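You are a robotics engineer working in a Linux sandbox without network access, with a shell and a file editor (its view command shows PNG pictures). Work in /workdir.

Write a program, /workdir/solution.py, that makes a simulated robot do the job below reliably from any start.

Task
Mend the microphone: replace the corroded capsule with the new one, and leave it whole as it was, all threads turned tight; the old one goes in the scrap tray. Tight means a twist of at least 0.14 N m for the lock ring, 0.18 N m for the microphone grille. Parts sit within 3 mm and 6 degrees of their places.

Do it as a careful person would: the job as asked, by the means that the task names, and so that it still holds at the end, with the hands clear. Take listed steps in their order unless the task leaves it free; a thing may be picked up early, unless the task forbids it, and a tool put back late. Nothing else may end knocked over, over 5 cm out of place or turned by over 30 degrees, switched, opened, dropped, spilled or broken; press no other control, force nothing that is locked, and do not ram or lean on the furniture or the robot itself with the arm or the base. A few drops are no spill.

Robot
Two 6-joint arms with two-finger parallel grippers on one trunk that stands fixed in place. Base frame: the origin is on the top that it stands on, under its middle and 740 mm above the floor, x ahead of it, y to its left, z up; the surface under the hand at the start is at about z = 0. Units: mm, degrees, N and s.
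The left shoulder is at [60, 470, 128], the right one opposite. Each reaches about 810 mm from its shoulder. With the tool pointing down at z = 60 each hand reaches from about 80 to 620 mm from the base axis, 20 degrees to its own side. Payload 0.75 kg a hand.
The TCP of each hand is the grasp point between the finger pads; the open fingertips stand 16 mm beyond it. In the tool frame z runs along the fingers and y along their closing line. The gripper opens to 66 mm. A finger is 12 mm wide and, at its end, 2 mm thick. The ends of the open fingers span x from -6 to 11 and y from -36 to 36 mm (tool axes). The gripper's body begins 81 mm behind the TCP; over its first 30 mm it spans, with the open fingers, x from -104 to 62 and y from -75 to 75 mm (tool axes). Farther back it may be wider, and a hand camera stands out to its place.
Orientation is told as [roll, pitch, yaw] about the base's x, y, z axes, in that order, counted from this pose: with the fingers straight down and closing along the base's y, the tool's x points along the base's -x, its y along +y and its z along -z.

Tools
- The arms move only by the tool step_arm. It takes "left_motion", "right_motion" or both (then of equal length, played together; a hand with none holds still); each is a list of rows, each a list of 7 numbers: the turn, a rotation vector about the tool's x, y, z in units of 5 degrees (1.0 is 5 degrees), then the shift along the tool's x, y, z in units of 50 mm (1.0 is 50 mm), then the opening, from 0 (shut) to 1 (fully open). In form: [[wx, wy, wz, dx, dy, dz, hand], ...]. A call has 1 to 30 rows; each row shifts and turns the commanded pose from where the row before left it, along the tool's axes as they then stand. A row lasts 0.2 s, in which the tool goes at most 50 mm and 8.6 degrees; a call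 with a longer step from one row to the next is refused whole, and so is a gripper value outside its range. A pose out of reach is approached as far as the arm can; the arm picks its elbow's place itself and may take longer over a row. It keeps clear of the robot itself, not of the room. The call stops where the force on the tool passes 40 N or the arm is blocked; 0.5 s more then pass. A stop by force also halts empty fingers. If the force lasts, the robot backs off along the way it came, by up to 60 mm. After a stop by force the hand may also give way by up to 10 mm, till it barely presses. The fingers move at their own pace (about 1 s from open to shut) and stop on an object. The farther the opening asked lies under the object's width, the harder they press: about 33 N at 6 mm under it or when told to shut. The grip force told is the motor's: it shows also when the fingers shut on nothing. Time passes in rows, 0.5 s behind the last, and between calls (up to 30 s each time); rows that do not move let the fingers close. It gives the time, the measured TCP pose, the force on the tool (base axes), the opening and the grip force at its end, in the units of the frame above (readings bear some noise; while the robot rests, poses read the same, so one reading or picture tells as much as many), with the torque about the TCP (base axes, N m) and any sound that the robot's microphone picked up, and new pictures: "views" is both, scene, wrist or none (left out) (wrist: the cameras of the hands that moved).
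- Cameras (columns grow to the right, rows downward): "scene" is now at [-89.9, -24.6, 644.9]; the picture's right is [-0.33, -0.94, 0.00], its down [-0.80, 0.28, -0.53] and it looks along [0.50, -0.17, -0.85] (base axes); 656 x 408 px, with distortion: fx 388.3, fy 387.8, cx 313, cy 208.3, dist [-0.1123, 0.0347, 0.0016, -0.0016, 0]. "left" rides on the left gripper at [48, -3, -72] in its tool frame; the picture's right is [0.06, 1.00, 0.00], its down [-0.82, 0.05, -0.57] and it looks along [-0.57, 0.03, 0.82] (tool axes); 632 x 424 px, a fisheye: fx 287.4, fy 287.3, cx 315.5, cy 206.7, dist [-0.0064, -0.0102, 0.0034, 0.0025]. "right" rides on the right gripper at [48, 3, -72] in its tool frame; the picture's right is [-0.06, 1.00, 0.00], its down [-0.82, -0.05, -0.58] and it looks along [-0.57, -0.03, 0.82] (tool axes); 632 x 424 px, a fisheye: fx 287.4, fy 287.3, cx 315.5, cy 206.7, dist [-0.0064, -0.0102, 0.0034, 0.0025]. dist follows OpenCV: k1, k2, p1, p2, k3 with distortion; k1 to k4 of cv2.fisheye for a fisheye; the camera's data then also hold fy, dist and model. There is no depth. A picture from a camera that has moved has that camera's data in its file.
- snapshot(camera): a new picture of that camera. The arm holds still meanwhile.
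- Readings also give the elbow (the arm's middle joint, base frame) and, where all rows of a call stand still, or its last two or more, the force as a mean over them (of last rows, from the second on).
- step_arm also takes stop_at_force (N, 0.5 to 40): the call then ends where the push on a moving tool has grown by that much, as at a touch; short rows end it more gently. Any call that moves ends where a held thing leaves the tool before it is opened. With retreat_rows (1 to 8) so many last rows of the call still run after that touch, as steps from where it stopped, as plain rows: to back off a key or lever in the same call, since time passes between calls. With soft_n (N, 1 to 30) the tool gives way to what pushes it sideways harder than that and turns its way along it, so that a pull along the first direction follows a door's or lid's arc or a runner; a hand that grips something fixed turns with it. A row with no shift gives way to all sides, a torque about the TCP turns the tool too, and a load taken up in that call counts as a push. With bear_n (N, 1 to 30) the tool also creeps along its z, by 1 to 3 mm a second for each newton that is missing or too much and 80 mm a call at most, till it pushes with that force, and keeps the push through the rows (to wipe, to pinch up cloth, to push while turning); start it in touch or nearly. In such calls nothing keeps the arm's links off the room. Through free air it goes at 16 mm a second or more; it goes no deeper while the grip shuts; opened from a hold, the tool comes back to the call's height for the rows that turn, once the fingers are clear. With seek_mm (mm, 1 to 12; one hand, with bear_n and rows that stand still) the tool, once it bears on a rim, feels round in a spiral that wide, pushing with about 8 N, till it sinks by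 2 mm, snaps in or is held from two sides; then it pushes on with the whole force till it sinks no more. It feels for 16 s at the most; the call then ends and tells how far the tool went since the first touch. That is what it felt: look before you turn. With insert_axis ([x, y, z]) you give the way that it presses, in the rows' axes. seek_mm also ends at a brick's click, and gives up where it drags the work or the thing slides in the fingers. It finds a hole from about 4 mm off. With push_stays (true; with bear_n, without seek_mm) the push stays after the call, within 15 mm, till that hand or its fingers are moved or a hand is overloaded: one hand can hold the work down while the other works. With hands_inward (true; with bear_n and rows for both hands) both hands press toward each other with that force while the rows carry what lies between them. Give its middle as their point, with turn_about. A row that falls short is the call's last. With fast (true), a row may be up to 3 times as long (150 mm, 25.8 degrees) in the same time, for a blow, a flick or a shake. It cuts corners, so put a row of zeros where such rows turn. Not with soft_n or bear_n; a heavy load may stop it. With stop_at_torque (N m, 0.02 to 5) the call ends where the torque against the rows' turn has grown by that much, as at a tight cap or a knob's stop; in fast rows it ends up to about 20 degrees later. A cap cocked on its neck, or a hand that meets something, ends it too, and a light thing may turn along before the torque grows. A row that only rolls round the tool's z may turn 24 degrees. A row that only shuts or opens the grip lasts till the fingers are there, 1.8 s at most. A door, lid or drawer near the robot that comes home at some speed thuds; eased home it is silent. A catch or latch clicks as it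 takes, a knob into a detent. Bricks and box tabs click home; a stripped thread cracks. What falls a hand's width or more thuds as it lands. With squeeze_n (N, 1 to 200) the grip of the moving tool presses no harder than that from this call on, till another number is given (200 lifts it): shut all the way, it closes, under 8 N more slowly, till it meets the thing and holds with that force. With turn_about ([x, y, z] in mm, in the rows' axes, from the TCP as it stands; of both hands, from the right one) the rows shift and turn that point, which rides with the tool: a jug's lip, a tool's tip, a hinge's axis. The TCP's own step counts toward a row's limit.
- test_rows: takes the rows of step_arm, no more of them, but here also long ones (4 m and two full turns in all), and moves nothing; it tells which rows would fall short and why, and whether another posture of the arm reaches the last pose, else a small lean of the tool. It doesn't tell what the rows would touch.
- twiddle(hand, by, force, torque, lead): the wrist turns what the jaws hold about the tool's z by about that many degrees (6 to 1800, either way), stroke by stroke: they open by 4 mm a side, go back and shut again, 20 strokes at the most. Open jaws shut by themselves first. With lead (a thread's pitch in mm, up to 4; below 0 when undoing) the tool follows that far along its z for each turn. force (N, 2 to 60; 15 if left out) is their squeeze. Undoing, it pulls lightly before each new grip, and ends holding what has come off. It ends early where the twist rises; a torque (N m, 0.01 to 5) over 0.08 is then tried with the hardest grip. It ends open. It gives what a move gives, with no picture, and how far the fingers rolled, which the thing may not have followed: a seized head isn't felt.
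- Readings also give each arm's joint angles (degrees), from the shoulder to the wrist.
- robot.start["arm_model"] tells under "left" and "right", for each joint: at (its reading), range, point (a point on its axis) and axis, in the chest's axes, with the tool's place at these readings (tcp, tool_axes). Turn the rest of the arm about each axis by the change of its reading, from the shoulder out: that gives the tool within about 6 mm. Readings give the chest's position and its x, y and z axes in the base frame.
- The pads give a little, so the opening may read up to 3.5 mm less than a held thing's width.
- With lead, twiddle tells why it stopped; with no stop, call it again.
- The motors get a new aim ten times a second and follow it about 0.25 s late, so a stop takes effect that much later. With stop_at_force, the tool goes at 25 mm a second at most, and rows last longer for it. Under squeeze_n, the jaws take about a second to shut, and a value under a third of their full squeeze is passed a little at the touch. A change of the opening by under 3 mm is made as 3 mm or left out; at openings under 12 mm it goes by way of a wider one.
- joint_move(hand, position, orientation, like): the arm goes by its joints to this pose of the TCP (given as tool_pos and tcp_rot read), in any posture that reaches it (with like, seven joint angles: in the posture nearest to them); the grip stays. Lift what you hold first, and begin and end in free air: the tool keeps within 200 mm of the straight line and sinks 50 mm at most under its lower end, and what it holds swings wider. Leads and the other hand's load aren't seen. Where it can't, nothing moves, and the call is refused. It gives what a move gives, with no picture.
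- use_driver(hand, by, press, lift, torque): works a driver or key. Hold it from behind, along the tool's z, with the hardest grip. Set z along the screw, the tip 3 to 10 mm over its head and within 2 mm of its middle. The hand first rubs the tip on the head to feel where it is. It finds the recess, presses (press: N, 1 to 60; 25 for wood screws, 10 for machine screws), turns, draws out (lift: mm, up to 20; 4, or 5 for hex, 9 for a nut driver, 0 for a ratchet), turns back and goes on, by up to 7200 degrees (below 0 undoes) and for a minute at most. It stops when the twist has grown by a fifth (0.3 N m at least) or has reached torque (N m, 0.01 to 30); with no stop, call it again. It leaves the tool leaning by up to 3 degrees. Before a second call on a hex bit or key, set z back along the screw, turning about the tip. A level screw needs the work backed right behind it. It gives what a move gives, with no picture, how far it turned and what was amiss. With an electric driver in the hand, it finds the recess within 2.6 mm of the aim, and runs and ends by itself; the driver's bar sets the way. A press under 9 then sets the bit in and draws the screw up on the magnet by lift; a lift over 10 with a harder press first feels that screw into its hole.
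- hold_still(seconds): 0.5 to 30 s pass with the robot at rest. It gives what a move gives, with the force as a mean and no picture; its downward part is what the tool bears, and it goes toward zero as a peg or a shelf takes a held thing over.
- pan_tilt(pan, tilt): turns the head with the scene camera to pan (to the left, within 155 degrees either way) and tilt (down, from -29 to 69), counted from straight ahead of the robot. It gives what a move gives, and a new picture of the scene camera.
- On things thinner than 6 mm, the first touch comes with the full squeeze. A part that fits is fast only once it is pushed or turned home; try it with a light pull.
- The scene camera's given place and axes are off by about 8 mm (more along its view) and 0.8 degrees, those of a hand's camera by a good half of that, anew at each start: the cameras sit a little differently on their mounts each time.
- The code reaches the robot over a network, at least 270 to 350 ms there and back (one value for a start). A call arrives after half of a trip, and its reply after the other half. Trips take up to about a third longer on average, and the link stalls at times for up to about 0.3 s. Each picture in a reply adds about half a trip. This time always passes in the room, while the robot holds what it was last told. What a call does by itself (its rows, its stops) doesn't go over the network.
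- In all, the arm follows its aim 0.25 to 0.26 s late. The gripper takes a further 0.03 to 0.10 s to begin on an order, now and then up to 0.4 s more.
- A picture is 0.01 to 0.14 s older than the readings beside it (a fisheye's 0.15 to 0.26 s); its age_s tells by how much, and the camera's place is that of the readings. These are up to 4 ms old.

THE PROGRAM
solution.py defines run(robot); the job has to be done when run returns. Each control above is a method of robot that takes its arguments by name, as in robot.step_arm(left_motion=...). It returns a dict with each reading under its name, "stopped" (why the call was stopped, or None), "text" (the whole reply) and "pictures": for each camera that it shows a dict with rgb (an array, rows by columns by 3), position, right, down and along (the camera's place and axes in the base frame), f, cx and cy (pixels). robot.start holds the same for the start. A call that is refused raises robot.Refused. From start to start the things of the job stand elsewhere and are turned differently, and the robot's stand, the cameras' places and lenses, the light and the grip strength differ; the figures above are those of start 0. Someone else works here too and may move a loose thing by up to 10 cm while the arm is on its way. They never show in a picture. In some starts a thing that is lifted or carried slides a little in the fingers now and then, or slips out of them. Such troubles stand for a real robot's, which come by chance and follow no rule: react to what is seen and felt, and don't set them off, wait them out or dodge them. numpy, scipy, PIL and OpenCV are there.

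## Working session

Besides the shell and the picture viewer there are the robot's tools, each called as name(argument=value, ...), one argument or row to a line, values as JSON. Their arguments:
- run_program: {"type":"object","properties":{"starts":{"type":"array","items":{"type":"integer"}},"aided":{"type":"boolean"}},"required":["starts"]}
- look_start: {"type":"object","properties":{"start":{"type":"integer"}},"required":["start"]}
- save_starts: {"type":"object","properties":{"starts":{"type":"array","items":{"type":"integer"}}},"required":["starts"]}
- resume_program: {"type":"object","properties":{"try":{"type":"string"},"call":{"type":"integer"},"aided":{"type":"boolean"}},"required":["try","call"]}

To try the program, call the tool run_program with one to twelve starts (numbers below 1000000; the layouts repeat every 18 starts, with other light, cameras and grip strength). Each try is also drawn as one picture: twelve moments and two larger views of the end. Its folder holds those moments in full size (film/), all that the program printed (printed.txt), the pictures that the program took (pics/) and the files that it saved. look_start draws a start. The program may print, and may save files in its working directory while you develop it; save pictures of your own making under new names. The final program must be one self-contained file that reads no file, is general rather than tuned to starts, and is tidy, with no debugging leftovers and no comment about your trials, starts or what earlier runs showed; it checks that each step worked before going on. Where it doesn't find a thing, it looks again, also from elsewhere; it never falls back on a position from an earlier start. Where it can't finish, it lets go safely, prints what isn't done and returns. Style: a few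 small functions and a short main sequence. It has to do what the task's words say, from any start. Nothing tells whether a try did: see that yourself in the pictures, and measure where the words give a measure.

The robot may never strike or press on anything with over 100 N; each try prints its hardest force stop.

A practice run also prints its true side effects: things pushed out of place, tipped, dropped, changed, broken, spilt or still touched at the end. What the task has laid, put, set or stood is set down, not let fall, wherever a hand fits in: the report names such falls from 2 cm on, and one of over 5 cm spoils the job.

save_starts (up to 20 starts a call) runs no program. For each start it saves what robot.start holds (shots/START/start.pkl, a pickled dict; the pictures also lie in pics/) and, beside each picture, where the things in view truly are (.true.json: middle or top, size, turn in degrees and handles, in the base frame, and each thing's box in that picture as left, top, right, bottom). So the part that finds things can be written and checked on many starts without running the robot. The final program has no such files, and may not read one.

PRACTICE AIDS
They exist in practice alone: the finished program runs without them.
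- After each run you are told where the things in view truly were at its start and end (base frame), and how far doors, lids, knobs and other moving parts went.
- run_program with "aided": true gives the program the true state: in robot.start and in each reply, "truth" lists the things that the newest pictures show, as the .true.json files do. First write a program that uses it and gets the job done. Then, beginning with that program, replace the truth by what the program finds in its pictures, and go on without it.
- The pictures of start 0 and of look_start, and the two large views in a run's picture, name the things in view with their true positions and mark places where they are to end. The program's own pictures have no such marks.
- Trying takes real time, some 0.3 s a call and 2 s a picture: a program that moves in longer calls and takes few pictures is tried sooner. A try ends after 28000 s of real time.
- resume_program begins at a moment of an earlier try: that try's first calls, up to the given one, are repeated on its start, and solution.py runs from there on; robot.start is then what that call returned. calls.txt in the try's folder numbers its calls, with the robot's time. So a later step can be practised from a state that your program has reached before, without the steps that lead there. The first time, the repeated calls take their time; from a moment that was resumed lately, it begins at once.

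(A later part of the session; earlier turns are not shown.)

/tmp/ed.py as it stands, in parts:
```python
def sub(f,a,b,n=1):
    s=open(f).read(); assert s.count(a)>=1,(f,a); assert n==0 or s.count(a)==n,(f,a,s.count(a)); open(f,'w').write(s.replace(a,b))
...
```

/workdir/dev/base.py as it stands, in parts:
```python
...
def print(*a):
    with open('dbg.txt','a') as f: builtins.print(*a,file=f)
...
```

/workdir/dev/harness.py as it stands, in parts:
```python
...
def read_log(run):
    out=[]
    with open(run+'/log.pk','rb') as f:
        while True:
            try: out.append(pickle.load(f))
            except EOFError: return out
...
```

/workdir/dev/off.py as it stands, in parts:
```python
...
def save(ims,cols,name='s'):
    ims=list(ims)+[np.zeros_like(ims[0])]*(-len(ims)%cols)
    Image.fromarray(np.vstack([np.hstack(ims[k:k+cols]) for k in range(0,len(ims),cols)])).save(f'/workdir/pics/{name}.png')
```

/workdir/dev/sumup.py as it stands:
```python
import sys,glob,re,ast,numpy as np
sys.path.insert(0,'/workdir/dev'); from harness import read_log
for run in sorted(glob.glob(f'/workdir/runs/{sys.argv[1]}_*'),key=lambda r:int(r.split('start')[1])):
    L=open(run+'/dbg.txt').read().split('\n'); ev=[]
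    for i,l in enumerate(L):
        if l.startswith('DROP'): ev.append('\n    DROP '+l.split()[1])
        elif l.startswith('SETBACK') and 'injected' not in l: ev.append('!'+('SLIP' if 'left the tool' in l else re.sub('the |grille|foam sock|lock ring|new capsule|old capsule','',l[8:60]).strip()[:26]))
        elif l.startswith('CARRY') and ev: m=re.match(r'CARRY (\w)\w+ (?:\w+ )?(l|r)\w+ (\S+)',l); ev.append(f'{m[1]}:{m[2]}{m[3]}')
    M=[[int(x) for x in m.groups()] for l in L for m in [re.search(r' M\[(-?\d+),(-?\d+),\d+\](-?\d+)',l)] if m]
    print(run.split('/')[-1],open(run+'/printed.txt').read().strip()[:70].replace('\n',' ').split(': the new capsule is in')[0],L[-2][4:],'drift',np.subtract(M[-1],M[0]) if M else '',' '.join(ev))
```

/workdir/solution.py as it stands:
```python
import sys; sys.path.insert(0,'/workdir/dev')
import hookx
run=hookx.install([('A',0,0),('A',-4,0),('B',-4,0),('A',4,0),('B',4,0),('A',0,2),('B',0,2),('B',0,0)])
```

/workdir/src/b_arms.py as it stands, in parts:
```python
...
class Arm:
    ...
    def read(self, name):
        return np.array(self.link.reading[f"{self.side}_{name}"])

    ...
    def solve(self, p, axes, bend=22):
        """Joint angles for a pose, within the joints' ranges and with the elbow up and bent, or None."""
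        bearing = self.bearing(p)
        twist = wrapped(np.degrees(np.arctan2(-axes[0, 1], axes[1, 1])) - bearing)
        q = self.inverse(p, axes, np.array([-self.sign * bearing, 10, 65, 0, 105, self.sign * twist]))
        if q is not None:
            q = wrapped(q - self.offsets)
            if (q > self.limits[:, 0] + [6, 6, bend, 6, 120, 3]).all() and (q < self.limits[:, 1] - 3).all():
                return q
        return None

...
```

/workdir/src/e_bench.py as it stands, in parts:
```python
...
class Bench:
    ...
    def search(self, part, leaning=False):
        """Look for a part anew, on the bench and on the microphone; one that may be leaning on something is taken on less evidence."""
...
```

```bash
cd /workdir; cat /tmp/ed.py; python - <<'E'
exec(open('/tmp/ed.py').read())
sub(A,'with the elbow up and bent, or None','with the elbow up and both it and the wrist bent, or None')
sub(A,'[6, 6, bend, 6, 120, 3]','[6, 6, bend, 6, 132, 3]')
E
printf "import sys; sys.path.insert(0,'/workdir/dev')\nimport dropx\nrun=dropx.install_job(0.25,7)\n" > solution.py
```

```text
def sub(f,a,b,n=1):
    s=open(f).read(); assert s.count(a)>=1,(f,a); assert n==0 or s.count(a)==n,(f,a,s.count(a)); open(f,'w').write(s.replace(a,b))
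def between(f,a,b,new):
    s=open(f).read(); i=s.index(a); j=s.index(b,i+1); open(f,'w').write(s[:i]+new+s[j:])
G,A,C,V,B,J=['/workdir/src/'+x for x in ('a_geometry.py','b_arms.py','c_calibration.py','d_vision.py','e_bench.py','f_job.py')]
```

run_program(
  starts=[2000,2001,2002,2003,2004,2005,2006,2007],
  aided=true,
)

```text
start 2000: the program ran to its end; ended at 1180 s after 648 calls; force stops 0; side effects: none; picture: runs/054_start2000/film.png
truly, at the start (base frame, mm): desk microphone middle [176.0, 15.0, 60.0], turned -108.0 degrees; new capsule middle [225.0, 170.0, 29.0], turned -90.0 degrees; microphone grille middle [176.0, 15.0, 134.0], turned -108.0 degrees; scrap tray top [229.0, -184.0, 4.0], turned -71.0 degrees; microphone board middle [285.0, 220.0, 11.0], turned -90.0 degrees; scrap tray middle [229.0, -184.0, 15.0], turned -71.0 degrees; microphone leaflet middle [571.0, -28.0, 133.0], turned -95.0 degrees; blue plug middle [449.0, 296.0, 15.0], turned 49.0 degrees; blue plug middle [487.0, 296.0, 15.0], turned 42.0 degrees; red plug middle [521.0, 296.0, 15.0], turned 42.0 degrees; teal t-shirt middle [522.0, -352.0, 44.0], its own corners (two of the hem, then the upper outer ends) [[428.0, -360.0, 4.0], [532.0, -333.0, 2.0], [441.0, -481.0, 12.0], [453.0, -293.0, 1.0]], the middle of its top edge [632.0, -384.0, 4.0], 12% lying open; red plug middle [559.0, 296.0, 15.0], turned 76.0 degrees; blue patch lead middle [468.0, 393.0, 11.0]; short lead board middle [540.0, 360.0, 5.0], turned -90.0 degrees; orange plug middle [593.0, 296.0, 15.0], turned 54.0 degrees; red patch lead middle [540.0, 392.0, 11.0]
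truly, at the end (base frame, mm): desk microphone middle [175.0, 15.0, 60.0], turned -108.0 degrees; microphone grille middle [175.0, 15.0, 134.0], turned -123.0 degrees; corroded capsule middle [229.0, -182.0, 22.0], turned 137.0 degrees; scrap tray top [229.0, -184.0, 4.0], turned -71.0 degrees; microphone board middle [283.0, 223.0, 11.0], turned -91.0 degrees; scrap tray middle [229.0, -184.0, 15.0], turned -71.0 degrees; blue plug middle [449.0, 296.0, 15.0], turned 49.0 degrees; blue patch lead middle [468.0, 393.0, 11.0]; blue plug middle [487.0, 296.0, 15.0], turned 42.0 degrees; teal t-shirt middle [522.0, -352.0, 44.0], its own corners (two of the hem, then the upper outer ends) [[428.0, -360.0, 4.0], [532.0, -333.0, 2.0], [441.0, -481.0, 12.0], [453.0, -293.0, 1.0]], the middle of its top edge [632.0, -384.0, 4.0], 12% lying open; red plug middle [521.0, 296.0, 15.0], turned 42.0 degrees; red patch lead middle [540.0, 392.0, 11.0]; short lead board middle [540.0, 360.0, 5.0], turned -90.0 degrees; red plug middle [559.0, 296.0, 15.0], turned 76.0 degrees; orange plug middle [593.0, 296.0, 15.0], turned 54.0 degrees
Done: the new capsule is in, both threads are tight and the old capsule is in the scrap tray.

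start 2001: the program ran to its end; ended at 1487 s after 793 calls; force stops 0; side effects: none; picture: runs/054_start2001/film.png
truly, at the start (base frame, mm): desk microphone middle [151.0, 39.0, 60.0], turned -67.0 degrees; new capsule middle [90.0, 269.0, 13.0], turned 51.0 degrees; microphone grille middle [151.0, 39.0, 134.0], turned -67.0 degrees; scrap tray top [178.0, -137.0, 4.0], turned -123.0 degrees; microphone board middle [235.0, 270.0, 11.0], turned -90.0 degrees; blue plug middle [399.0, 346.0, 15.0], turned 49.0 degrees; blue plug middle [437.0, 346.0, 15.0], turned 42.0 degrees; microphone leaflet middle [493.0, 40.0, 133.0], turned -81.0 degrees; teal t-shirt middle [472.0, -302.0, 44.0], its own corners (two of the hem, then the upper outer ends) [[378.0, -310.0, 4.0], [482.0, -283.0, 2.0], [391.0, -431.0, 12.0], [403.0, -243.0, 1.0]], the middle of its top edge [582.0, -334.0, 4.0], 12% lying open; red plug middle [471.0, 346.0, 15.0], turned 42.0 degrees; red plug middle [509.0, 346.0, 15.0], turned 76.0 degrees; blue patch lead middle [418.0, 443.0, 11.0]; orange plug middle [543.0, 346.0, 15.0], turned 54.0 degrees; short lead board middle [490.0, 410.0, 5.0], turned -90.0 degrees; red patch lead middle [490.0, 442.0, 11.0]; orange plug middle [581.0, 346.0, 15.0], turned 153.0 degrees
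truly, at the end (base frame, mm): desk microphone middle [151.0, 38.0, 60.0], turned -67.0 degrees; microphone grille middle [151.0, 38.0, 134.0], turned -122.0 degrees; corroded capsule middle [178.0, -133.0, 22.0], turned -77.0 degrees; scrap tray top [178.0, -137.0, 4.0], turned -123.0 degrees; microphone board middle [235.0, 270.0, 11.0], turned -90.0 degrees; blue plug middle [399.0, 346.0, 15.0], turned 49.0 degrees; blue plug middle [437.0, 346.0, 15.0], turned 42.0 degrees; scrap tray middle [178.0, -137.0, 15.0], turned -123.0 degrees; blue patch lead middle [418.0, 443.0, 11.0]; teal t-shirt middle [472.0, -302.0, 44.0], its own corners (two of the hem, then the upper outer ends) [[378.0, -310.0, 4.0], [482.0, -283.0, 2.0], [391.0, -431.0, 12.0], [403.0, -243.0, 1.0]], the middle of its top edge [582.0, -334.0, 4.0], 12% lying open; red plug middle [471.0, 346.0, 15.0], turned 42.0 degrees; red plug middle [509.0, 346.0, 15.0], turned 76.0 degrees; short lead board middle [490.0, 410.0, 5.0], turned -90.0 degrees; red patch lead middle [490.0, 442.0, 11.0]; orange plug middle [543.0, 346.0, 15.0], turned 54.0 degrees; orange plug middle [581.0, 346.0, 15.0], turned 153.0 degrees
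Done: the new capsule is in, both threads are tight and the old capsule is in the scrap tray.

start 2002: the program ran to its end; ended at 862 s after 478 calls; force stops 0; side effects: none; picture: runs/054_start2002/film.png
truly, at the start (base frame, mm): desk microphone middle [218.0, -63.0, 60.0], turned -99.0 degrees; new capsule middle [123.0, 104.0, 12.0], turned -102.0 degrees; microphone grille middle [218.0, -63.0, 134.0], turned -99.0 degrees; scrap tray top [223.0, -235.0, 4.0], turned -98.0 degrees; scrap tray middle [223.0, -235.0, 15.0], turned -98.0 degrees; blue patch lead middle [468.0, 343.0, 11.0]; red patch lead middle [540.0, 342.0, 11.0]; teal t-shirt middle [522.0, -402.0, 44.0], its own corners (two of the hem, then the upper outer ends) [[428.0, -410.0, 4.0], [532.0, -383.0, 2.0], [441.0, -531.0, 12.0], [453.0, -343.0, 1.0]], the middle of its top edge [632.0, -434.0, 4.0], 12% lying open; short lead board middle [540.0, 310.0, 5.0], turned -90.0 degrees; blue plug middle [449.0, 246.0, 15.0], turned 49.0 degrees; blue plug middle [487.0, 246.0, 15.0], turned 42.0 degrees; orange patch lead middle [612.0, 343.0, 11.0]; microphone leaflet middle [556.0, -69.0, 133.0], turned -80.0 degrees; red plug middle [521.0, 246.0, 15.0], turned 42.0 degrees; red plug middle [559.0, 246.0, 15.0], turned 76.0 degrees; orange plug middle [593.0, 246.0, 15.0], turned 54.0 degrees
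truly, at the end (base frame, mm): desk microphone middle [218.0, -63.0, 60.0], turned -98.0 degrees; microphone grille middle [218.0, -63.0, 134.0], turned -73.0 degrees; corroded capsule middle [230.0, -229.0, 22.0], turned -119.0 degrees; scrap tray top [223.0, -235.0, 4.0], turned -98.0 degrees; scrap tray middle [223.0, -235.0, 15.0], turned -98.0 degrees; microphone board middle [285.0, 170.0, 11.0], turned -90.0 degrees; blue plug middle [449.0, 246.0, 15.0], turned 49.0 degrees; blue patch lead middle [468.0, 343.0, 11.0]; blue plug middle [487.0, 246.0, 15.0], turned 42.0 degrees; teal t-shirt middle [522.0, -402.0, 44.0], its own corners (two of the hem, then the upper outer ends) [[428.0, -410.0, 4.0], [532.0, -383.0, 2.0], [441.0, -531.0, 12.0], [453.0, -343.0, 1.0]], the middle of its top edge [632.0, -434.0, 4.0], 12% lying open; red plug middle [521.0, 246.0, 15.0], turned 42.0 degrees; red patch lead middle [540.0, 342.0, 11.0]; short lead board middle [540.0, 310.0, 5.0], turned -90.0 degrees; red plug middle [559.0, 246.0, 15.0], turned 76.0 degrees; orange plug middle [593.0, 246.0, 15.0], turned 54.0 degrees; microphone leaflet middle [556.0, -69.0, 133.0], turned -80.0 degrees
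Done: the new capsule is in, both threads are tight and the old capsule is in the scrap tray.

start 2003: the program ran to its end; ended at 1221 s after 666 calls; force stops 0; side effects: none; picture: runs/054_start2003/film.png
truly, at the start (base frame, mm): desk microphone middle [171.0, -5.0, 60.0], turned -60.0 degrees; new capsule middle [135.0, 172.0, 18.0], turned -145.0 degrees; microphone grille middle [171.0, -5.0, 134.0], turned -60.0 degrees; scrap tray top [278.0, -196.0, 4.0], turned -81.0 degrees; scrap tray middle [278.0, -196.0, 15.0], turned -81.0 degrees; microphone board middle [285.0, 211.0, 11.0], turned -89.0 degrees; blue plug middle [449.0, 296.0, 15.0], turned 49.0 degrees; microphone leaflet middle [544.0, -5.0, 133.0], turned -90.0 degrees; blue plug middle [487.0, 296.0, 15.0], turned 42.0 degrees; red plug middle [521.0, 296.0, 15.0], turned 42.0 degrees; teal t-shirt middle [522.0, -352.0, 44.0], its own corners (two of the hem, then the upper outer ends) [[428.0, -360.0, 4.0], [532.0, -334.0, 2.0], [441.0, -481.0, 12.0], [453.0, -293.0, 1.0]], the middle of its top edge [632.0, -384.0, 4.0], 12% lying open; red plug middle [559.0, 296.0, 15.0], turned 76.0 degrees; blue patch lead middle [468.0, 393.0, 11.0]; orange plug middle [593.0, 296.0, 15.0], turned 54.0 degrees; short lead board middle [540.0, 360.0, 5.0], turned -90.0 degrees; red patch lead middle [540.0, 392.0, 11.0]
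truly, at the end (base frame, mm): desk microphone middle [203.0, -23.0, 60.0], turned -95.0 degrees; microphone grille middle [203.0, -23.0, 134.0], turned -41.0 degrees; corroded capsule middle [286.0, -197.0, 22.0], turned -123.0 degrees; scrap tray top [283.0, -197.0, 4.0], turned -81.0 degrees; microphone board middle [285.0, 211.0, 11.0], turned -89.0 degrees; scrap tray middle [283.0, -197.0, 15.0], turned -81.0 degrees; blue plug middle [449.0, 296.0, 15.0], turned 49.0 degrees; blue patch lead middle [468.0, 393.0, 11.0]; blue plug middle [487.0, 296.0, 15.0], turned 42.0 degrees; teal t-shirt middle [522.0, -352.0, 44.0], its own corners (two of the hem, then the upper outer ends) [[428.0, -360.0, 4.0], [532.0, -334.0, 2.0], [441.0, -481.0, 12.0], [453.0, -293.0, 1.0]], the middle of its top edge [632.0, -384.0, 4.0], 12% lying open; red plug middle [521.0, 296.0, 15.0], turned 42.0 degrees; red patch lead middle [540.0, 392.0, 11.0]; short lead board middle [540.0, 360.0, 5.0], turned -90.0 degrees; red plug middle [559.0, 296.0, 15.0], turned 76.0 degrees; orange plug middle [593.0, 296.0, 15.0], turned 54.0 degrees
Done: the new capsule is in, both threads are tight and the old capsule is in the scrap tray.

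start 2004: the program ran to its end; ended at 1231 s after 672 calls; force stops 0; side effects: none; picture: runs/054_start2004/film.png
truly, at the start (base frame, mm): desk microphone middle [300.0, -15.0, 60.0], turned -76.0 degrees; new capsule middle [109.0, 209.0, 12.0], turned 49.0 degrees; microphone grille middle [300.0, -15.0, 134.0], turned -76.0 degrees; scrap tray top [190.0, -184.0, 4.0], turned -91.0 degrees; microphone board middle [262.0, 203.0, 11.0], turned -97.0 degrees; scrap tray middle [190.0, -184.0, 15.0], turned -91.0 degrees; microphone leaflet middle [582.0, -2.0, 133.0], turned -85.0 degrees; blue plug middle [449.0, 296.0, 15.0], turned 49.0 degrees; blue plug middle [487.0, 296.0, 15.0], turned 42.0 degrees; red plug middle [521.0, 296.0, 15.0], turned 42.0 degrees; teal t-shirt middle [522.0, -352.0, 44.0], its own corners (two of the hem, then the upper outer ends) [[428.0, -360.0, 4.0], [532.0, -334.0, 2.0], [441.0, -481.0, 12.0], [453.0, -293.0, 1.0]], the middle of its top edge [632.0, -384.0, 4.0], 12% lying open; red plug middle [559.0, 296.0, 15.0], turned 76.0 degrees
truly, at the end (base frame, mm): desk microphone middle [302.0, -19.0, 60.0], turned -80.0 degrees; microphone grille middle [302.0, -19.0, 134.0], turned -15.0 degrees; corroded capsule middle [191.0, -179.0, 22.0], turned -61.0 degrees; scrap tray top [190.0, -184.0, 4.0], turned -91.0 degrees; microphone board middle [262.0, 203.0, 11.0], turned -97.0 degrees; scrap tray middle [190.0, -184.0, 15.0], turned -91.0 degrees; blue plug middle [449.0, 296.0, 15.0], turned 49.0 degrees; blue patch lead middle [468.0, 393.0, 11.0]; blue plug middle [487.0, 296.0, 15.0], turned 42.0 degrees; teal t-shirt middle [520.0, -354.0, 41.0], its own corners (two of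 the hem, then the upper outer ends) [[425.0, -362.0, 4.0], [533.0, -333.0, 2.0], [442.0, -482.0, 12.0], [453.0, -292.0, 1.0]], the middle of its top edge [632.0, -385.0, 4.0], 12% lying open; red plug middle [521.0, 296.0, 15.0], turned 42.0 degrees; red patch lead middle [540.0, 392.0, 11.0]; short lead board middle [540.0, 360.0, 5.0], turned -90.0 degrees; red plug middle [559.0, 296.0, 15.0], turned 76.0 degrees; orange plug middle [593.0, 296.0, 15.0], turned 54.0 degrees
Done: the new capsule is in, both threads are tight and the old capsule is in the scrap tray.

start 2005: the program ran to its end; ended at 850 s after 467 calls; force stops 0; side effects: mic old was dropped, not set down; picture: runs/054_start2005/film.png
truly, at the start (base frame, mm): desk microphone middle [174.0, 61.0, 60.0], turned -115.0 degrees; new capsule middle [155.0, 221.0, 18.0], turned 115.0 degrees; microphone grille middle [174.0, 61.0, 134.0], turned -115.0 degrees; scrap tray top [197.0, -134.0, 4.0], turned -78.0 degrees; microphone board middle [285.0, 270.0, 11.0], turned -90.0 degrees; blue plug middle [449.0, 346.0, 15.0], turned 49.0 degrees; blue plug middle [487.0, 346.0, 15.0], turned 42.0 degrees; red plug middle [521.0, 346.0, 15.0], turned 42.0 degrees; blue patch lead middle [468.0, 443.0, 11.0]; teal t-shirt middle [522.0, -302.0, 44.0], its own corners (two of the hem, then the upper outer ends) [[428.0, -310.0, 4.0], [532.0, -283.0, 2.0], [441.0, -431.0, 12.0], [453.0, -243.0, 1.0]], the middle of its top edge [632.0, -334.0, 4.0], 12% lying open; red plug middle [559.0, 346.0, 15.0], turned 76.0 degrees; short lead board middle [540.0, 410.0, 5.0], turned -90.0 degrees; red patch lead middle [540.0, 442.0, 11.0]; orange plug middle [593.0, 346.0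, 15.0], turned 54.0 degrees
truly, at the end (base frame, mm): desk microphone middle [174.0, 61.0, 60.0], turned -115.0 degrees; microphone grille middle [174.0, 61.0, 134.0], turned -100.0 degrees; corroded capsule middle [204.0, -159.0, 17.0], turned -177.0 degrees; scrap tray top [196.0, -139.0, 4.0], turned -79.0 degrees; microphone board middle [285.0, 270.0, 11.0], turned -90.0 degrees; scrap tray middle [196.0, -139.0, 15.0], turned -79.0 degrees; blue plug middle [449.0, 346.0, 15.0], turned 49.0 degrees; blue plug middle [487.0, 346.0, 15.0], turned 42.0 degrees; blue patch lead middle [468.0, 443.0, 11.0]; teal t-shirt middle [522.0, -302.0, 44.0], its own corners (two of the hem, then the upper outer ends) [[428.0, -310.0, 4.0], [532.0, -283.0, 2.0], [441.0, -431.0, 12.0], [453.0, -243.0, 1.0]], the middle of its top edge [632.0, -334.0, 4.0], 12% lying open; red plug middle [521.0, 346.0, 15.0], turned 42.0 degrees; short lead board middle [540.0, 410.0, 5.0], turned -90.0 degrees; red plug middle [559.0, 346.0, 15.0], turned 76.0 degrees; red patch lead middle [540.0, 442.0, 11.0]; orange plug middle [593.0, 346.0, 15.0], turned 54.0 degrees
Done: the new capsule is in, both threads are tight and the old capsule is in the scrap tray.

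start 2006: the program ran to its end; ended at 777 s after 450 calls; force stops 0; side effects: none; picture: runs/054_start2006/film.png
truly, at the start (base frame, mm): desk microphone middle [288.0, -8.0, 60.0], turned -115.0 degrees; new capsule middle [132.0, 38.0, 18.0], turned -101.0 degrees; microphone grille middle [288.0, -8.0, 134.0], turned -115.0 degrees; scrap tray top [270.0, -186.0, 4.0], turned -76.0 degrees; scrap tray middle [270.0, -186.0, 15.0], turned -76.0 degrees; microphone leaflet middle [532.0, -31.0, 133.0], turned -96.0 degrees; microphone board middle [277.0, 235.0, 11.0], turned -83.0 degrees; teal t-shirt middle [522.0, -352.0, 44.0], its own corners (two of the hem, then the upper outer ends) [[428.0, -360.0, 4.0], [532.0, -334.0, 2.0], [441.0, -481.0, 12.0], [453.0, -293.0, 1.0]], the middle of its top edge [632.0, -384.0, 4.0], 12% lying open; blue plug middle [449.0, 296.0, 15.0], turned 49.0 degrees; blue plug middle [487.0, 296.0, 15.0], turned 42.0 degrees; red plug middle [521.0, 296.0, 15.0], turned 42.0 degrees; red plug middle [559.0, 296.0, 15.0], turned 76.0 degrees; blue patch lead middle [468.0, 393.0, 11.0]
truly, at the end (base frame, mm): desk microphone middle [279.0, -11.0, 60.0], turned -105.0 degrees; microphone grille middle [279.0, -11.0, 134.0], turned -51.0 degrees; corroded capsule middle [264.0, -186.0, 22.0], turned -116.0 degrees; scrap tray top [270.0, -186.0, 4.0], turned -76.0 degrees; microphone board middle [277.0, 235.0, 11.0], turned -83.0 degrees; scrap tray middle [270.0, -186.0, 15.0], turned -76.0 degrees; blue plug middle [449.0, 296.0, 15.0], turned 49.0 degrees; blue patch lead middle [468.0, 393.0, 11.0]; blue plug middle [487.0, 296.0, 15.0], turned 42.0 degrees; teal t-shirt middle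 [522.0, -352.0, 44.0], its own corners (two of the hem, then the upper outer ends) [[428.0, -360.0, 4.0], [532.0, -334.0, 2.0], [441.0, -481.0, 12.0], [453.0, -293.0, 1.0]], the middle of its top edge [632.0, -384.0, 4.0], 12% lying open; red plug middle [521.0, 296.0, 15.0], turned 42.0 degrees; red patch lead middle [540.0, 392.0, 11.0]; short lead board middle [540.0, 360.0, 5.0], turned -90.0 degrees; red plug middle [559.0, 296.0, 15.0], turned 76.0 degrees; orange plug middle [593.0, 296.0, 15.0], turned 54.0 degrees
Done: the new capsule is in, both threads are tight and the old capsule is in the scrap tray.

start 2007: the program ran to its end; ended at 933 s after 517 calls; force stops 0; side effects: none; picture: runs/054_start2007/film.png
truly, at the start (base frame, mm): desk microphone middle [152.0, -82.0, 60.0], turned -86.0 degrees; new capsule middle [117.0, 33.0, 18.0], turned -14.0 degrees; microphone grille middle [152.0, -82.0, 134.0], turned -86.0 degrees; scrap tray top [141.0, -234.0, 4.0], turned -97.0 degrees; teal t-shirt middle [472.0, -402.0, 44.0], its own corners (two of the hem, then the upper outer ends) [[378.0, -410.0, 4.0], [482.0, -383.0, 2.0], [391.0, -531.0, 12.0], [403.0, -343.0, 1.0]], the middle of its top edge [582.0, -434.0, 4.0], 12% lying open; blue patch lead middle [418.0, 343.0, 11.0]; red patch lead middle [490.0, 342.0, 11.0]; blue plug middle [399.0, 246.0, 15.0], turned 49.0 degrees; short lead board middle [490.0, 310.0, 5.0], turned -90.0 degrees; blue plug middle [437.0, 246.0, 15.0], turned 42.0 degrees; scrap tray middle [141.0, -234.0, 15.0], turned -97.0 degrees; red plug middle [471.0, 246.0, 15.0], turned 42.0 degrees; orange patch lead middle [562.0, 343.0, 11.0]; red plug middle [509.0, 246.0, 15.0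], turned 76.0 degrees; microphone board middle [235.0, 170.0, 11.0], turned -90.0 degrees
truly, at the end (base frame, mm): desk microphone middle [152.0, -82.0, 60.0], turned -86.0 degrees; microphone grille middle [152.0, -82.0, 134.0], turned -26.0 degrees; corroded capsule middle [145.0, -233.0, 22.0], turned -77.0 degrees; scrap tray top [141.0, -234.0, 4.0], turned -97.0 degrees; scrap tray middle [141.0, -234.0, 15.0], turned -97.0 degrees; microphone board middle [235.0, 170.0, 11.0], turned -90.0 degrees; blue plug middle [399.0, 246.0, 15.0], turned 49.0 degrees; blue patch lead middle [418.0, 343.0, 11.0]; blue plug middle [437.0, 246.0, 15.0], turned 42.0 degrees; teal t-shirt middle [472.0, -402.0, 44.0], its own corners (two of the hem, then the upper outer ends) [[378.0, -410.0, 4.0], [482.0, -383.0, 2.0], [391.0, -531.0, 12.0], [403.0, -343.0, 1.0]], the middle of its top edge [582.0, -434.0, 4.0], 12% lying open; red plug middle [471.0, 246.0, 15.0], turned 42.0 degrees; red patch lead middle [490.0, 342.0, 11.0]; short lead board middle [490.0, 310.0, 5.0], turned -90.0 degrees; red plug middle [509.0, 246.0, 15.0], turned 76.0 degrees; orange plug middle [543.0, 246.0, 15.0], turned 54.0 degrees; orange patch lead middle [562.0, 343.0, 11.0]
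Done: the new capsule is in, both threads are tight and the old capsule is in the scrap tray.
```

```bash
cd /workdir; python dev/sumup.py 054; grep -v "^      \[" runs/054_start2005/dbg.txt | grep -n -A28 "DROP old" | cut -c1-220; tail -22 runs/054_start2005/dbg.txt | cut -c1-200
```

```text
054_start2000 Done calls 648 sim 1179.6 cpu 47 drift [-1  0  0] 
    DROP grille f:l0 l:l0 o:r0 
    DROP old o:r45 o:r0 n:l0 l:l0 
    DROP lock l:l0 f:l0 g:l90 g:l45 g:l0
054_start2001 Done calls 793 sim 1486.6 cpu 57 drift [ 0 -1  0] 
    DROP grille f:l0 l:l0 o:r0 n:l45 n:l0 
    DROP new n:lend n:l45 n:l0 !isn't where it was n:l0 l:l0 !SLIP l:l0 f:l0 g:l45 g:l0 
    DROP grille g:l45 !hand met something on its  g:l45 g:l0
054_start2002 Done calls 478 sim 861.8 cpu 35 drift [0 0 1] 
054_start2003 Done calls 666 sim 1221.2 cpu 50 drift [ 32 -18 -35] 
    DROP grille g:r0 f:r0 l:r0 o:r0 n:l0 l:r0 !isn't where it was l:r0 f:r0 g:r0 
    DROP grille g:r75 !isn't where it was g:r90 g:r45 g:r0
054_start2004 Done calls 672 sim 1230.7 cpu 52 drift [ 2 -4 -4] 
    DROP old !no hand can get at !no hand can get at !no hand can get at o:rend o:r45 o:r0 n:l45 
    DROP new n:l45 n:l-15 l:r0 f:r0 g:r0
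054_start2005 Done calls 467 sim 849.3 cpu 40 drift [0 0 0] 
    DROP old o:r45 !hand met something on its  o:r45 !hand met something on its  n:l0 l:l0 f:l0 g:l0
054_start2006 Done calls 450 sim 776.8 cpu 29 drift [-9 -3 10] 
054_start2007 Done calls 517 sim 932.9 cpu 38 drift [0 0 0] 
    DROP foam l:r0 
    DROP lock o:r0 n:r0 l:r0 f:l135 f:l45 f:l-15 !a place is out of reach f:r0 g:r0
59:DROP old capsule [ 198.61 -131.77  211.7 ]
60-SETBACK injected
61-[170] setback t=321 l p=[226.2 331.5 260.9] tw=-31 F=[ 1.  -1.2  0.7] Tz=0.03 w=54.8 g=0.1  
62-[170] setback t=321 r p=[ 198.6 -131.8  211.7] tw=-1 F=[1.4 4.6 1. ] Tz=-0.03 w=0.0 g=24.4  
63-   rest old capsule 0.14 0.38 1.04 0.27 0.76 0.27
64-REST old capsule 183 3 near [ 198.61 -131.87] est 1.04 [ 206.84 -154.94   16.16] [ 0.22 -0.97  0.  ] true ([205.0, -155.0, 17.0], 96)
65-   inspect old capsule [ 198.61 -131.87    0.  ] -> 1.04 [ 202.75 -137.15   16.16] [ 0.22 -0.97  0.  ]
66-CARRY old capsule right 45 [ 202.75 -137.15   16.16] [ 0.22 -0.97  0.  ] -> [ 240. -256.    0.] [0. 0. 1.]
67-   part old capsule score 0.66 flipped 0 [ 202.57 -137.2    16.16] [ 0.21 -0.98  0.  ] moved [-0.18 -0.05]
68-SETBACK the hand met something on its way to the old capsule
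69-[191] setback t=361 l p=[225.8 331.8 261.2] tw=-31 F=[ 0.   0.8 -0.6] Tz=-0.01 w=54.8 g=0.1  
70-[191] setback t=361 r p=[ 210.2 -167.8   31.8] tw=128 F=[-2.8 -1.7 13.9] Tz=-0.09 w=40.6 g=0.2  
71-   rest old capsule 0.08 0.40 1.03 0.28 0.71 0.29
72-REST old capsule 203 3 near [ 202.57 -137.2 ] est 1.03 [ 206.13 -157.51   15.86] [ 0.22 -0.98  0.  ] true ([204.0, -157.0, 17.0], 96)
73-   inspect old capsule [ 202.57 -137.2    16.16] -> 1.03 [ 202.08 -139.71   15.86] [ 0.22 -0.98  0.  ]
74-CARRY old capsule right 45 [ 202.08 -139.71   15.86] [ 0.22 -0.98  0.  ] -> [ 240. -256.    0.] [0. 0. 1.]
75-   part old capsule score 0.64 flipped 0 [ 202.22 -138.88   15.86] [ 0.2  -0.98  0.  ] moved [0.14 0.83]
76-SETBACK the hand met something on its way to the old capsule
77-[211] setback t=403 l p=[225.7 331.9 261.4] tw=-31 F=[ 1.2  0.  -0.1] Tz=-0.02 w=54.8 g=0.1  
78-[211] setback t=403 r p=[ 208.9 -167.6   30.3] tw=129 F=[-1.7  0.1 14.9] Tz=-0.06 w=40.6 g=0.1  
79-   rest old capsule 0.08 0.40 1.05 0.29 0.75 0.30
80-REST old capsule 223 3 near [ 202.22 -138.88] est 1.05 [ 205.54 -158.97   16.34] [ 0.21 -0.98  0.  ] true ([204.0, -159.0, 17.0], 96)
81-   inspect old capsule [ 202.22 -138.88   15.86] -> 1.05 [ 201.64 -141.15   16.34] [ 0.21 -0.98  0.  ]
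82-   rest new capsule 1.28 0.47 -0.01 0.19 0.13 0.21
83-REST new capsule 236 3 near [160. 224.] est 1.28 [156.4  223.17  18.31] [0. 0. 1.] true ([155.0, 221.0, 18.0], 0)
84-   inspect new capsule [160. 224.   0.] -> 1.28 [156.4  223.17   0.06] [0. 0. 1.]
85-CARRY new capsule left 0 [156.4  223.17   0.06] [0. 0. 1.] -> [175.44  60.98 109.  ] [0. 0. 1.]
86-   part new capsule score 1.51 flipped 0.74 [156.72 222.81   0.06] [0. 0. 1.] moved [ 0.32 -0.36]
87-[245] closed on new capsule t=479 l p=[157.  224.1  34.7] tw=-51 F=[ 1.5 -1.8  1.7] Tz=0.0 w=20.7 g=17.7  
   mic [175.56  63.04] moved [0.13 0.04] 0.67
[426] closed on grille t=773 l p=[175.5  62.6 135. ] tw=138 F=[ 0.8 -3.1  0. ] Tz=-0.02 w=49.9 g=8.7  
[428] wound 1081 t=780 l p=[175.9  63.7 133.8] tw=-30 F=[ 0.9  0.1 -0.2] Tz=-0.26 w=50.1 g=8.8 stopped in row 23 (left hand): the torque grew by the amount 
      [431] 479_left M[174,61,60]-115 N[174,61,127]161 R[174,61,119]-155 G[174,61,134]-90 O[204,-159,17]-177/96
   mic [176.16  62.93] moved [ 0.6  -0.11] 0.7
[435] closed on grille t=788 l p=[175.9  63.  133.3] tw=-29 F=[-2.1  5.3  0.2] Tz=0.0 w=49.8 g=17.9  
[437] tighten 0.20 t=790 l p=[175.8  62.7 133.2] tw=-30 F=[ 1.  -4.7  9. ] Tz=0.23 w=49.8 g=17.4  
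[438] tighten 0.26 t=791 l p=[175.8  62.7 133.2] tw=-32 F=[ 0.  -0.7  6.2] Tz=0.29 w=49.6 g=17.7  
[439] tighten 0.21 t=792 l p=[175.7  62.4 133.1] tw=-36 F=[-0.7 -3.   8.6] Tz=0.24 w=49.6 g=17.7  
[440] tighten 0.36 t=794 l p=[175.7  62.5 133.1] tw=-38 F=[-1.1 -0.5  4. ] Tz=0.39 w=49.6 g=17.1  
[441] tighten 0.37 t=794 l p=[175.6  62.6 133.1] tw=-41 F=[-0.3 -0.3  3.7] Tz=0.4 w=49.6 g=17.3  
      [444] 493_left M[174,61,60]-115 N[174,61,127]161 R[174,61,119]-155 G[174,61,134]-100 O[204,-159,17]-177/96
   mic [176.09  62.72] moved [-0.07 -0.21] 0.7
   mounted grille 0 likeness 0.68 edges 0.52 [ 0.12 -0.05  1.17]
fixtures [176.  64.   0.] 0.8831042 [ 196. -136.    0.] 0.80400926
      [455] 504_right M[174,61,60]-115 N[174,61,127]161 G[174,61,134]-100 O[204,-159,17]-177/96
      [459] 509_right M[174,61,60]-115 N[174,61,127]161 G[174,61,134]-100 O[204,-159,17]-177/96
      [463] 513_right M[174,61,60]-115 N[174,61,127]161 G[174,61,134]-100 O[204,-159,17]-177/96
   rest old capsule 0.07 0.41 1.08 0.29 0.76 0.31
REST old capsule 463 3 near [ 201.64 -141.15] est 1.08 [ 205.63 -159.12   16.12] [ 0.22 -0.98  0.  ] true ([204.0, -159.0, 17.0], 96)
   inspect old capsule [ 201.64 -141.15   16.34] -> 1.08 [ 201.67 -141.31   16.12] [ 0.22 -0.98  0.  ]
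END calls 467 sim 849.3 cpu 40
```

```bash
cd /workdir; python - <<'E'
import re
for run in ('054_start2003','054_start2006','054_start2004'):
    last=None
    for l in open(f'runs/{run}/dbg.txt'):
        m=re.search(r'\[(\d+)\] \S+ M\[(-?\d+),(-?\d+),\d+\](-?\d+)',l)
        if m:
            v=[int(x) for x in m.groups()]
            if last and max(abs(a-b) for a,b in zip(v[1:],last[1:]))>=2: print(run,last,'->',v)
            last=v
E
cat runs/054_start2003/printed.txt; ls runs/054_start2003; grep -h -i -A3 "tray" shots/2005/pics/*scene.true.json | head -30
```

```text
054_start2003 [66, 171, -5, -60] -> [75, 203, -22, -95]
054_start2006 [46, 288, -9, -115] -> [63, 285, -8, -112]
054_start2006 [133, 285, -8, -112] -> [144, 278, -11, -104]
054_start2004 [500, 301, -16, -77] -> [508, 302, -18, -79]
Done: the new capsule is in, both threads are tight and the old capsule is in the scrap tray.
calls.txt
dbg.txt
film
film.png
log.pk
pics
printed.txt
solution.pygrep: shots/2005/pics/*scene.true.json: No such file or directory
```

```bash
cd /workdir; grep -n "" runs/054_start2003/dbg.txt | sed -n 1,48p | cut -c1-210; echo; grep -n "" runs/054_start2006/dbg.txt | sed -n 3,70p | cut -c1-190
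```

```text
1:calibration 0.17917676284840978 6410 [(array([ 0.2, -0.2,  0.5, -0.1,  0.7,  1.8]), array([ 53.4,  -1.8, -81. ])), (array([ 0.1, -0. ,  0.3, -0.4,  1.4, -3.2]), array([ 41.7,   0.8, -73.1]))]
2:fixtures [164.  -4.   0.] 0.90524447 [ 272. -192.    0.] 0.89206934
3:CARRY grille right 0 [164.  -4. 100.] [0. 0. 1.] -> [ 108. -140.    0.] [0. 0. 1.]
4:      [21] 027_right M[171,-5,60]-60 N[135,172,18]-145 G[171,-5,134]-60
5:   mic [165.59  -4.67] moved [ 1.59 -0.67] 0.63
6:   mounted grille 0 likeness 0.44 edges 0.52 [ 0.1  -0.02  0.96]
7:      [29] 036_right M[171,-5,60]-60 N[135,172,18]-145 G[171,-5,134]-60
8:   mic [166.24  -6.11] moved [ 0.65 -1.44] 0.59
9:[32] closed on grille t=75 r p=[166.   -6.1 133.8] tw=-150 F=[-0.1 -0.3 -0.7] Tz=0.0 w=50.3 g=17.8  
10:[34] wound 1031 t=78 r p=[166.1  -5.8 133.8] tw=-101 F=[-1.3 -2.2 -0.7] Tz=-0.05 w=50.3 g=17.5  
11:[35] wound 764 t=82 r p=[165.7  -6.1 133.8] tw=166 F=[-0.2  2.6  8.4] Tz=-0.08 w=50.3 g=7.5  
12:      [38] 048_right M[171,-5,60]-60 N[135,172,18]-145 G[171,-5,135]-103
13:   mic [166.02  -6.22] moved [-0.22 -0.11] 0.56
14:[43] closed on grille t=94 r p=[166.   -6.3 135.1] tw=-163 F=[0.2 2.5 3.8] Tz=0.01 w=50.7 g=8.2  
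15:[45] wound 435 t=101 r p=[165.9  -6.2 134.7] tw=165 F=[-1.2 -3.1  2. ] Tz=-0.03 w=50.3 g=8.1  
16:      [48] 061_right M[171,-5,60]-60 N[135,172,18]-145 G[171,-5,136]-134
17:   mic [166.08  -6.11] moved [0.06 0.11] 0.52
18:[51] closed on grille t=111 r p=[166.1  -6.6 134.9] tw=-164 F=[-0.1 -3.3  0.3] Tz=0.03 w=50.7 g=7.2  
19:[53] wound 106 t=117 r p=[165.5  -6.3 133.5] tw=165 F=[1.2 2.7 5.1] Tz=-0.05 w=50.3 g=6.9  
20:      [56] 071_right M[171,-5,60]-60 N[135,172,18]-145 G[171,-5,137]-163
21:   mic [165.94  -6.27] moved [-0.14 -0.16] 0.5
22:[61] closed on grille t=130 r p=[166.   -6.5 137.9] tw=-164 F=[1.4 5.3 2.7] Tz=0.04 w=50.7 g=7.3  
23:[63] wound 0 t=136 r p=[165.7  -6.1 137. ] tw=166 F=[0.4 2.  3.3] Tz=0.01 w=50.0 g=5.7  
24:[64] closed on grille t=137 r p=[165.7  -6.1 137. ] tw=166 F=[-0.7  0.2  3.2] Tz=-0.02 w=49.6 g=18.6  
25:      [66] 084_right M[171,-5,60]-60 N[135,172,18]-145 G[172,-6,150]171
26:[66] pulled, foot at -0.7 t=141 r p=[166.8  -6.8 149.7] tw=166 F=[-0.2 -0.7 -3.7] Tz=0.02 w=49.6 g=18.3  
27:DROP grille [ 114.65 -125.43  205.28]
28:SETBACK injected
29:[74] setback t=155 l p=[225.4 333.5 258.2] tw=-31 F=[ 0.5 -0.4  0.1] Tz=-0.05 w=65.9 g=0.1  
30:[74] setback t=155 r p=[ 114.7 -125.4  205.3] tw=21 F=[0.6 6.9 2.2] Tz=0.01 w=0.0 g=15.7  
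31:      [75] 094_right M[203,-22,60]-95 N[135,172,18]-145 G[203,-22,137]117
32:      [79] 099_right M[203,-22,60]-95 N[135,172,18]-145 G[203,-22,137]117
33:      [83] 104_right M[203,-22,60]-95 N[135,172,18]-145 G[203,-22,137]117
34:      [87] 108_right M[203,-22,60]-95 N[135,172,18]-145 G[203,-22,137]117
35:   rest grille -0.17 -0.08 -0.19 -0.26 -0.21 -0.24
36:REST grille 87 3 near [ 114.65 -125.63] est -0.08 [147.13 -94.91  38.12] [ 0.  0. -1.] true ([203.0, -22.0, 137.0], 0)
37:   inspect grille [ 114.65 -125.63    0.  ] -> -0.08 [147.13 -94.91  72.12] [ 0.  0. -1.]
38:fixtures [196. -24.   0.] 0.77213633 [ 276. -196.    0.] 0.9156468
39:   blob [172. 116.   0.] 0.18588534
40:      [99] 123_left M[203,-22,60]-95 N[135,172,18]-145 G[203,-22,137]117
41:      [103] 128_left M[203,-22,60]-95 N[135,172,18]-145 G[203,-22,137]117
42:      [107] 132_left M[203,-22,60]-95 N[135,172,18]-145 G[203,-22,137]117
43:   rest grille -0.18 -0.07 -0.17 -0.26 -0.15 -0.29
44:REST grille 107 3 near [172. 116.] est -0.07 [149.42 140.92  34.6 ] [ 0.  0. -1.] true ([203.0, -22.0, 137.0], 0)
45:   inspect grille [172. 116.   0.] -> -0.07 [149.42 140.92  68.6 ] [ 0.  0. -1.]
46:      [112] 138_right M[203,-22,60]-95 N[135,172,18]-145 G[203,-22,137]117
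47:   mic [197.57 -22.12] moved [1.57 1.88] 0.68
48:   mounted grille 0 likeness 0.6 edges 0.48 [ 0.19 -0.05  3.96]

3:CARRY grille right 0 [292.  -8. 100.] [0. 0. 1.] -> [156. -64.   0.] [0. 0. 1.]
4:      [21] 027_right M[288,-8,60]-115 N[132,38,18]-101 G[288,-8,134]-115
5:   mic [290.73  -7.9 ] moved [-1.27  0.1 ] 0.71
6:   mounted grille 0 likeness 0.57 edges 0.53 [ 0.3  -0.16  1.48]
7:      [30] 038_right M[288,-8,60]-115 N[132,38,18]-101 G[288,-8,134]-115
8:   mic [291.19  -9.13] moved [ 0.46 -1.22] 0.67
9:[31] closed on grille t=72 r p=[291.4  -8.9 134.8] tw=-155 F=[ 2.3  4.  -0.2] Tz=0.01 w=51.1 g=16.0  
10:[33] wound 1030 t=75 r p=[291.6  -8.9 134.9] tw=-105 F=[4.5 7.  0.4] Tz=-0.01 w=51.1 g=16.5  
11:[34] wound 759 t=79 r p=[291.   -8.9 135.9] tw=166 F=[-0.2 -1.1  1. ] Tz=-0.03 w=51.5 g=7.1  
12:      [37] 047_right M[288,-9,60]-115 N[132,38,18]-101 G[288,-9,135]-154
13:   mic [291.17  -9.05] moved [-0.02  0.08] 0.73
14:[41] closed on grille t=91 r p=[291.  -10.3 135.6] tw=-163 F=[-2.8 -6.  -1.1] Tz=0.0 w=51.4 g=7.6  
15:[43] wound 431 t=97 r p=[291.5  -8.9 136.6] tw=165 F=[3.  7.2 2.2] Tz=-0.08 w=50.6 g=5.7  
16:      [46] 060_right M[288,-9,60]-115 N[132,38,18]-101 G[288,-9,136]-180
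17:   mic [290.86  -9.07] moved [-0.3  -0.02] 0.7
18:[58] closed on grille t=118 r p=[291.  -10.1 135.5] tw=-164 F=[ 1.2  2.5 -1. ] Tz=-0.02 w=51.1 g=3.3  
19:[60] wound 100 t=124 r p=[288.6  -7.9 133.7] tw=166 F=[1.8 5.4 1.7] Tz=-0.06 w=50.2 g=4.8  
20:      [63] 080_right M[285,-8,60]-112 N[132,38,18]-101 G[285,-8,137]155
21:   mic [287.98  -8.59] moved [-2.89  0.48] 0.71
22:[71] closed on grille t=140 r p=[288.1 -10.  140.9] tw=-163 F=[-0.4  2.1  4.8] Tz=-0.03 w=50.2 g=5.1  
23:[73] wound 0 t=147 r p=[287.4  -9.3 141.3] tw=166 F=[-4.  -7.1 -0.4] Tz=0.01 w=50.2 g=5.6  
24:[74] closed on grille t=148 r p=[287.5  -9.1 141.1] tw=166 F=[1.9 3.3 4.2] Tz=0.01 w=49.7 g=18.8  
25:      [76] 096_right M[285,-8,60]-112 N[132,38,18]-101 G[285,-8,153]126/1
26:[76] pulled, foot at -1.0 t=151 r p=[288.1  -8.1 156. ] tw=166 F=[-3.1 -8.2 -3.4] Tz=-0.02 w=49.7 g=18.9  
27:      [83] 104_right M[285,-8,60]-112 N[132,38,18]-101 F[285,-8,141]-112 R[285,-8,119]-112 G[154,-62,96]-15/1
28:   in hand grille 0.49 shift [-1.95  0.37  4.74] pitch 1.9 ('true-tcp', array([-3.17, -0.17, -4.48]), 1)
29:[84] entry t=164 r p=[157.8 -63.3  48. ] tw=12 F=[-0.2  0.2  1.7] Tz=0.0 w=49.7 g=18.8  
30:[86] lowered 4.6 t=167 r p=[157.4 -63.8  38.6] tw=12 F=[ 1.5 -0.7 10.1] Tz=0.02 w=49.7 g=18.4  
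31:      [89] 111_right M[285,-8,60]-112 N[132,38,18]-101 G[154,-65,34]-15
32:   part grille score 1.1 flipped 0.53 [157.08 -63.46   0.  ] [0. 0. 1.] moved [1.08 0.54]
33:CARRY foam sock right -15 [287.98  -8.59 126.  ] [0. 0. 1.] -> [ 136. -160.    0.] [0. 0. 1.]
34:      [92] 115_right M[285,-8,60]-112 N[132,38,18]-101 F[285,-8,141]-112 R[285,-8,119]-112 G[154,-65,34]-15
35:   mic [287.59  -7.66] moved [-0.39  0.93] 0.79
36:   mounted foam sock 0 likeness 0.95 edges 0.9 [ 0.52 -0.29 -0.  ]
37:[100] closed on foam sock t=188 r p=[285.6  -9.7 149.7] tw=-6 F=[ 0.9  2.2 -0.2] Tz=0.01 w=35.3 g=2.9  
38:      [106] 131_right M[285,-8,60]-112 N[132,38,18]-101 F[131,-157,81]-91 G[154,-65,34]-15
39:   in hand foam sock 0.79 shift [-1.15  0.82  0.75] pitch -1.0 ('true-tcp', array([-3.91,  3.15, -8.81]), 0)
40:[107] entry t=198 r p=[ 136.2 -163.3   35.9] tw=5 F=[-0.5  1.1  2.4] Tz=0.01 w=35.3 g=2.6  
41:[110] lowered -0.2 t=202 r p=[ 135.5 -162.3   23.5] tw=5 F=[-0.4 -0.4  4.1] Tz=0.03 w=35.3 g=2.8  
42:      [113] 139_right M[285,-8,60]-112 N[132,38,18]-101 F[132,-160,15]-90 G[154,-65,34]-15
43:   part foam sock score 1.94 flipped 1.22 [ 135.21 -158.94    0.  ] [0. 0. 1.] moved [-0.79  1.06]
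44:CARRY lock ring right 0 [287.59  -7.66 111.5 ] [0. 0. 1.] -> [ 292. -312.    0.] [0. 0. 1.]
45:      [117] 143_right M[285,-8,60]-112 N[132,38,18]-101 F[132,-160,15]-90 R[285,-8,119]-112 G[154,-65,34]-15 O[284,-8,127]-114
46:   mic [287.18  -7.54] moved [-0.41  0.12] 0.81
47:   mounted lock ring 0 likeness 0.92 edges 0.68 [ 0.44 -0.18  1.06]
48:      [124] 151_right M[285,-8,60]-112 N[132,38,18]-101 F[132,-160,15]-90 R[285,-8,119]-112 G[154,-65,34]-15 O[284,-8,127]-114
49:   mic [288.18  -8.73] moved [ 1.   -1.19] 0.62
50:[127] closed on lock ring t=227 r p=[288.4  -8.8 130.2] tw=-130 F=[3.8 7.7 3.5] Tz=0.06 w=37.6 g=23.0  
51:[129] wound 1030 t=230 r p=[288.8  -8.4 130.2] tw=-80 F=[1.7 6.3 5.4] Tz=-0.02 w=37.6 g=23.2  
52:[130] wound 785 t=234 r p=[287.6  -8.6 130.4] tw=166 F=[1.6 4.4 7. ] Tz=-0.01 w=38.2 g=6.5  
53:      [133] 162_right M[285,-8,60]-112 N[132,38,18]-101 R[285,-8,120]-177 G[154,-65,34]-15 O[284,-8,127]-114
54:   mic [288.24  -8.66] moved [0.06 0.06] 0.72
55:[139] closed on lock ring t=248 r p=[288.3 -11.  130.3] tw=-149 F=[-1.3 -3.5  0.7] Tz=-0.02 w=38.2 g=5.9  
56:[141] wound 471 t=254 r p=[281.  -11.3 127.5] tw=165 F=[-4.6 -5.8  2.1] Tz=-0.05 w=35.0 g=6.8  
57:      [144] 174_right M[278,-11,60]-104 N[132,38,18]-101 R[278,-11,121]118 G[154,-65,34]-15 O[278,-11,127]-107
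58:   mic [281.58 -11.  ] moved [-6.66 -2.33] 0.72
59:[147] closed on lock ring t=265 r p=[282.2 -11.2 131.2] tw=-149 F=[ 4.   7.5 -0.8] Tz=-0.04 w=35.4 g=3.9  
60:[149] wound 156 t=270 r p=[281.8 -11.1 130.8] tw=166 F=[1.4 6.1 1. ] Tz=0.0 w=35.3 g=3.7  
61:      [152] 183_right M[278,-11,60]-104 N[132,38,18]-101 R[278,-11,121]73 G[154,-65,34]-15 O[278,-11,127]-107
62:   mic [282.12 -10.8 ] moved [0.54 0.19] 0.72
63:[156] closed on lock ring t=283 r p=[282.1 -10.8 132.3] tw=-149 F=[ 0.  -0.4  2.7] Tz=-0.02 w=35.4 g=5.7  
64:[158] wound 0 t=288 r p=[282.5 -10.7 130.4] tw=166 F=[2.9 7.  4.5] Tz=-0.04 w=35.3 g=4.9  
65:[159] closed on lock ring t=290 r p=[282.4 -10.7 130.3] tw=166 F=[3.6 8.3 6.8] Tz=0.02 w=34.7 g=23.8  
66:      [161] 193_right M[278,-11,60]-104 N[132,38,18]-101 F[132,-160,15]-90 R[278,-11,137]28 G[154,-65,34]-15 O[278,-11,127]-107
67:[161] pulled, foot at -1.0 t=293 r p=[282.1 -11.3 145.6] tw=166 F=[-3.7 -5.8 -2.6] Tz=0.0 w=34.6 g=23.1  
68:      [167] 200_right M[278,-11,60]-104 N[132,38,18]-101 F[132,-160,15]-90 R[285,-312,76]-163/1 G[154,-65,34]-15
69:   in hand lock ring 0.9 shift [-1.67  0.88 -2.34] pitch -0.7 ('true-tcp', array([-5.09,  0.09, -7.59]), 1)
70:[168] entry t=307 r p=[ 290.  -313.2   28.7] tw=5 F=[-0.3  0.8  1.9] Tz=0.05 w=34.6 g=23.9  
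```

```bash
cd /workdir; python - <<'E'
from PIL import Image
import glob
fs=['runs/054_start2005/pics/'+x for x in ('504_right.png','509_right.png')]
ims=[Image.open(f) for f in fs]; o=Image.new('RGB',(632*2,424))
for i,m in enumerate(ims): o.paste(m,(632*i,0))
o.save('pics/s.png')
import sys; sys.path.insert(0,'dev')
from harness import *
L=read_log('runs/054_start2005'); print([t for t in L[0][2]['truth'] if 'tray' in t['name']]); print([t for t in L[463][2]['truth'] if 'tray' in t['name']])
E
```

```text
[{'name': 'scrap tray', 'top': [197.0, -134.0, 4.0], 'size': [104.0, 104.0], 'yaw': -78.0}]
[{'name': 'scrap tray', 'top': [196.0, -139.0, 4.0], 'size': [104.0, 104.0], 'yaw': -79.0}, {'name': 'scrap tray', 'centre': [196.0, -139.0, 15.0], 'size': [110.0, 110.0, 30.0], 'yaw': -79.0, 'tilt': 0, 'foot_top_z': [0.0, 30.0]}]
```

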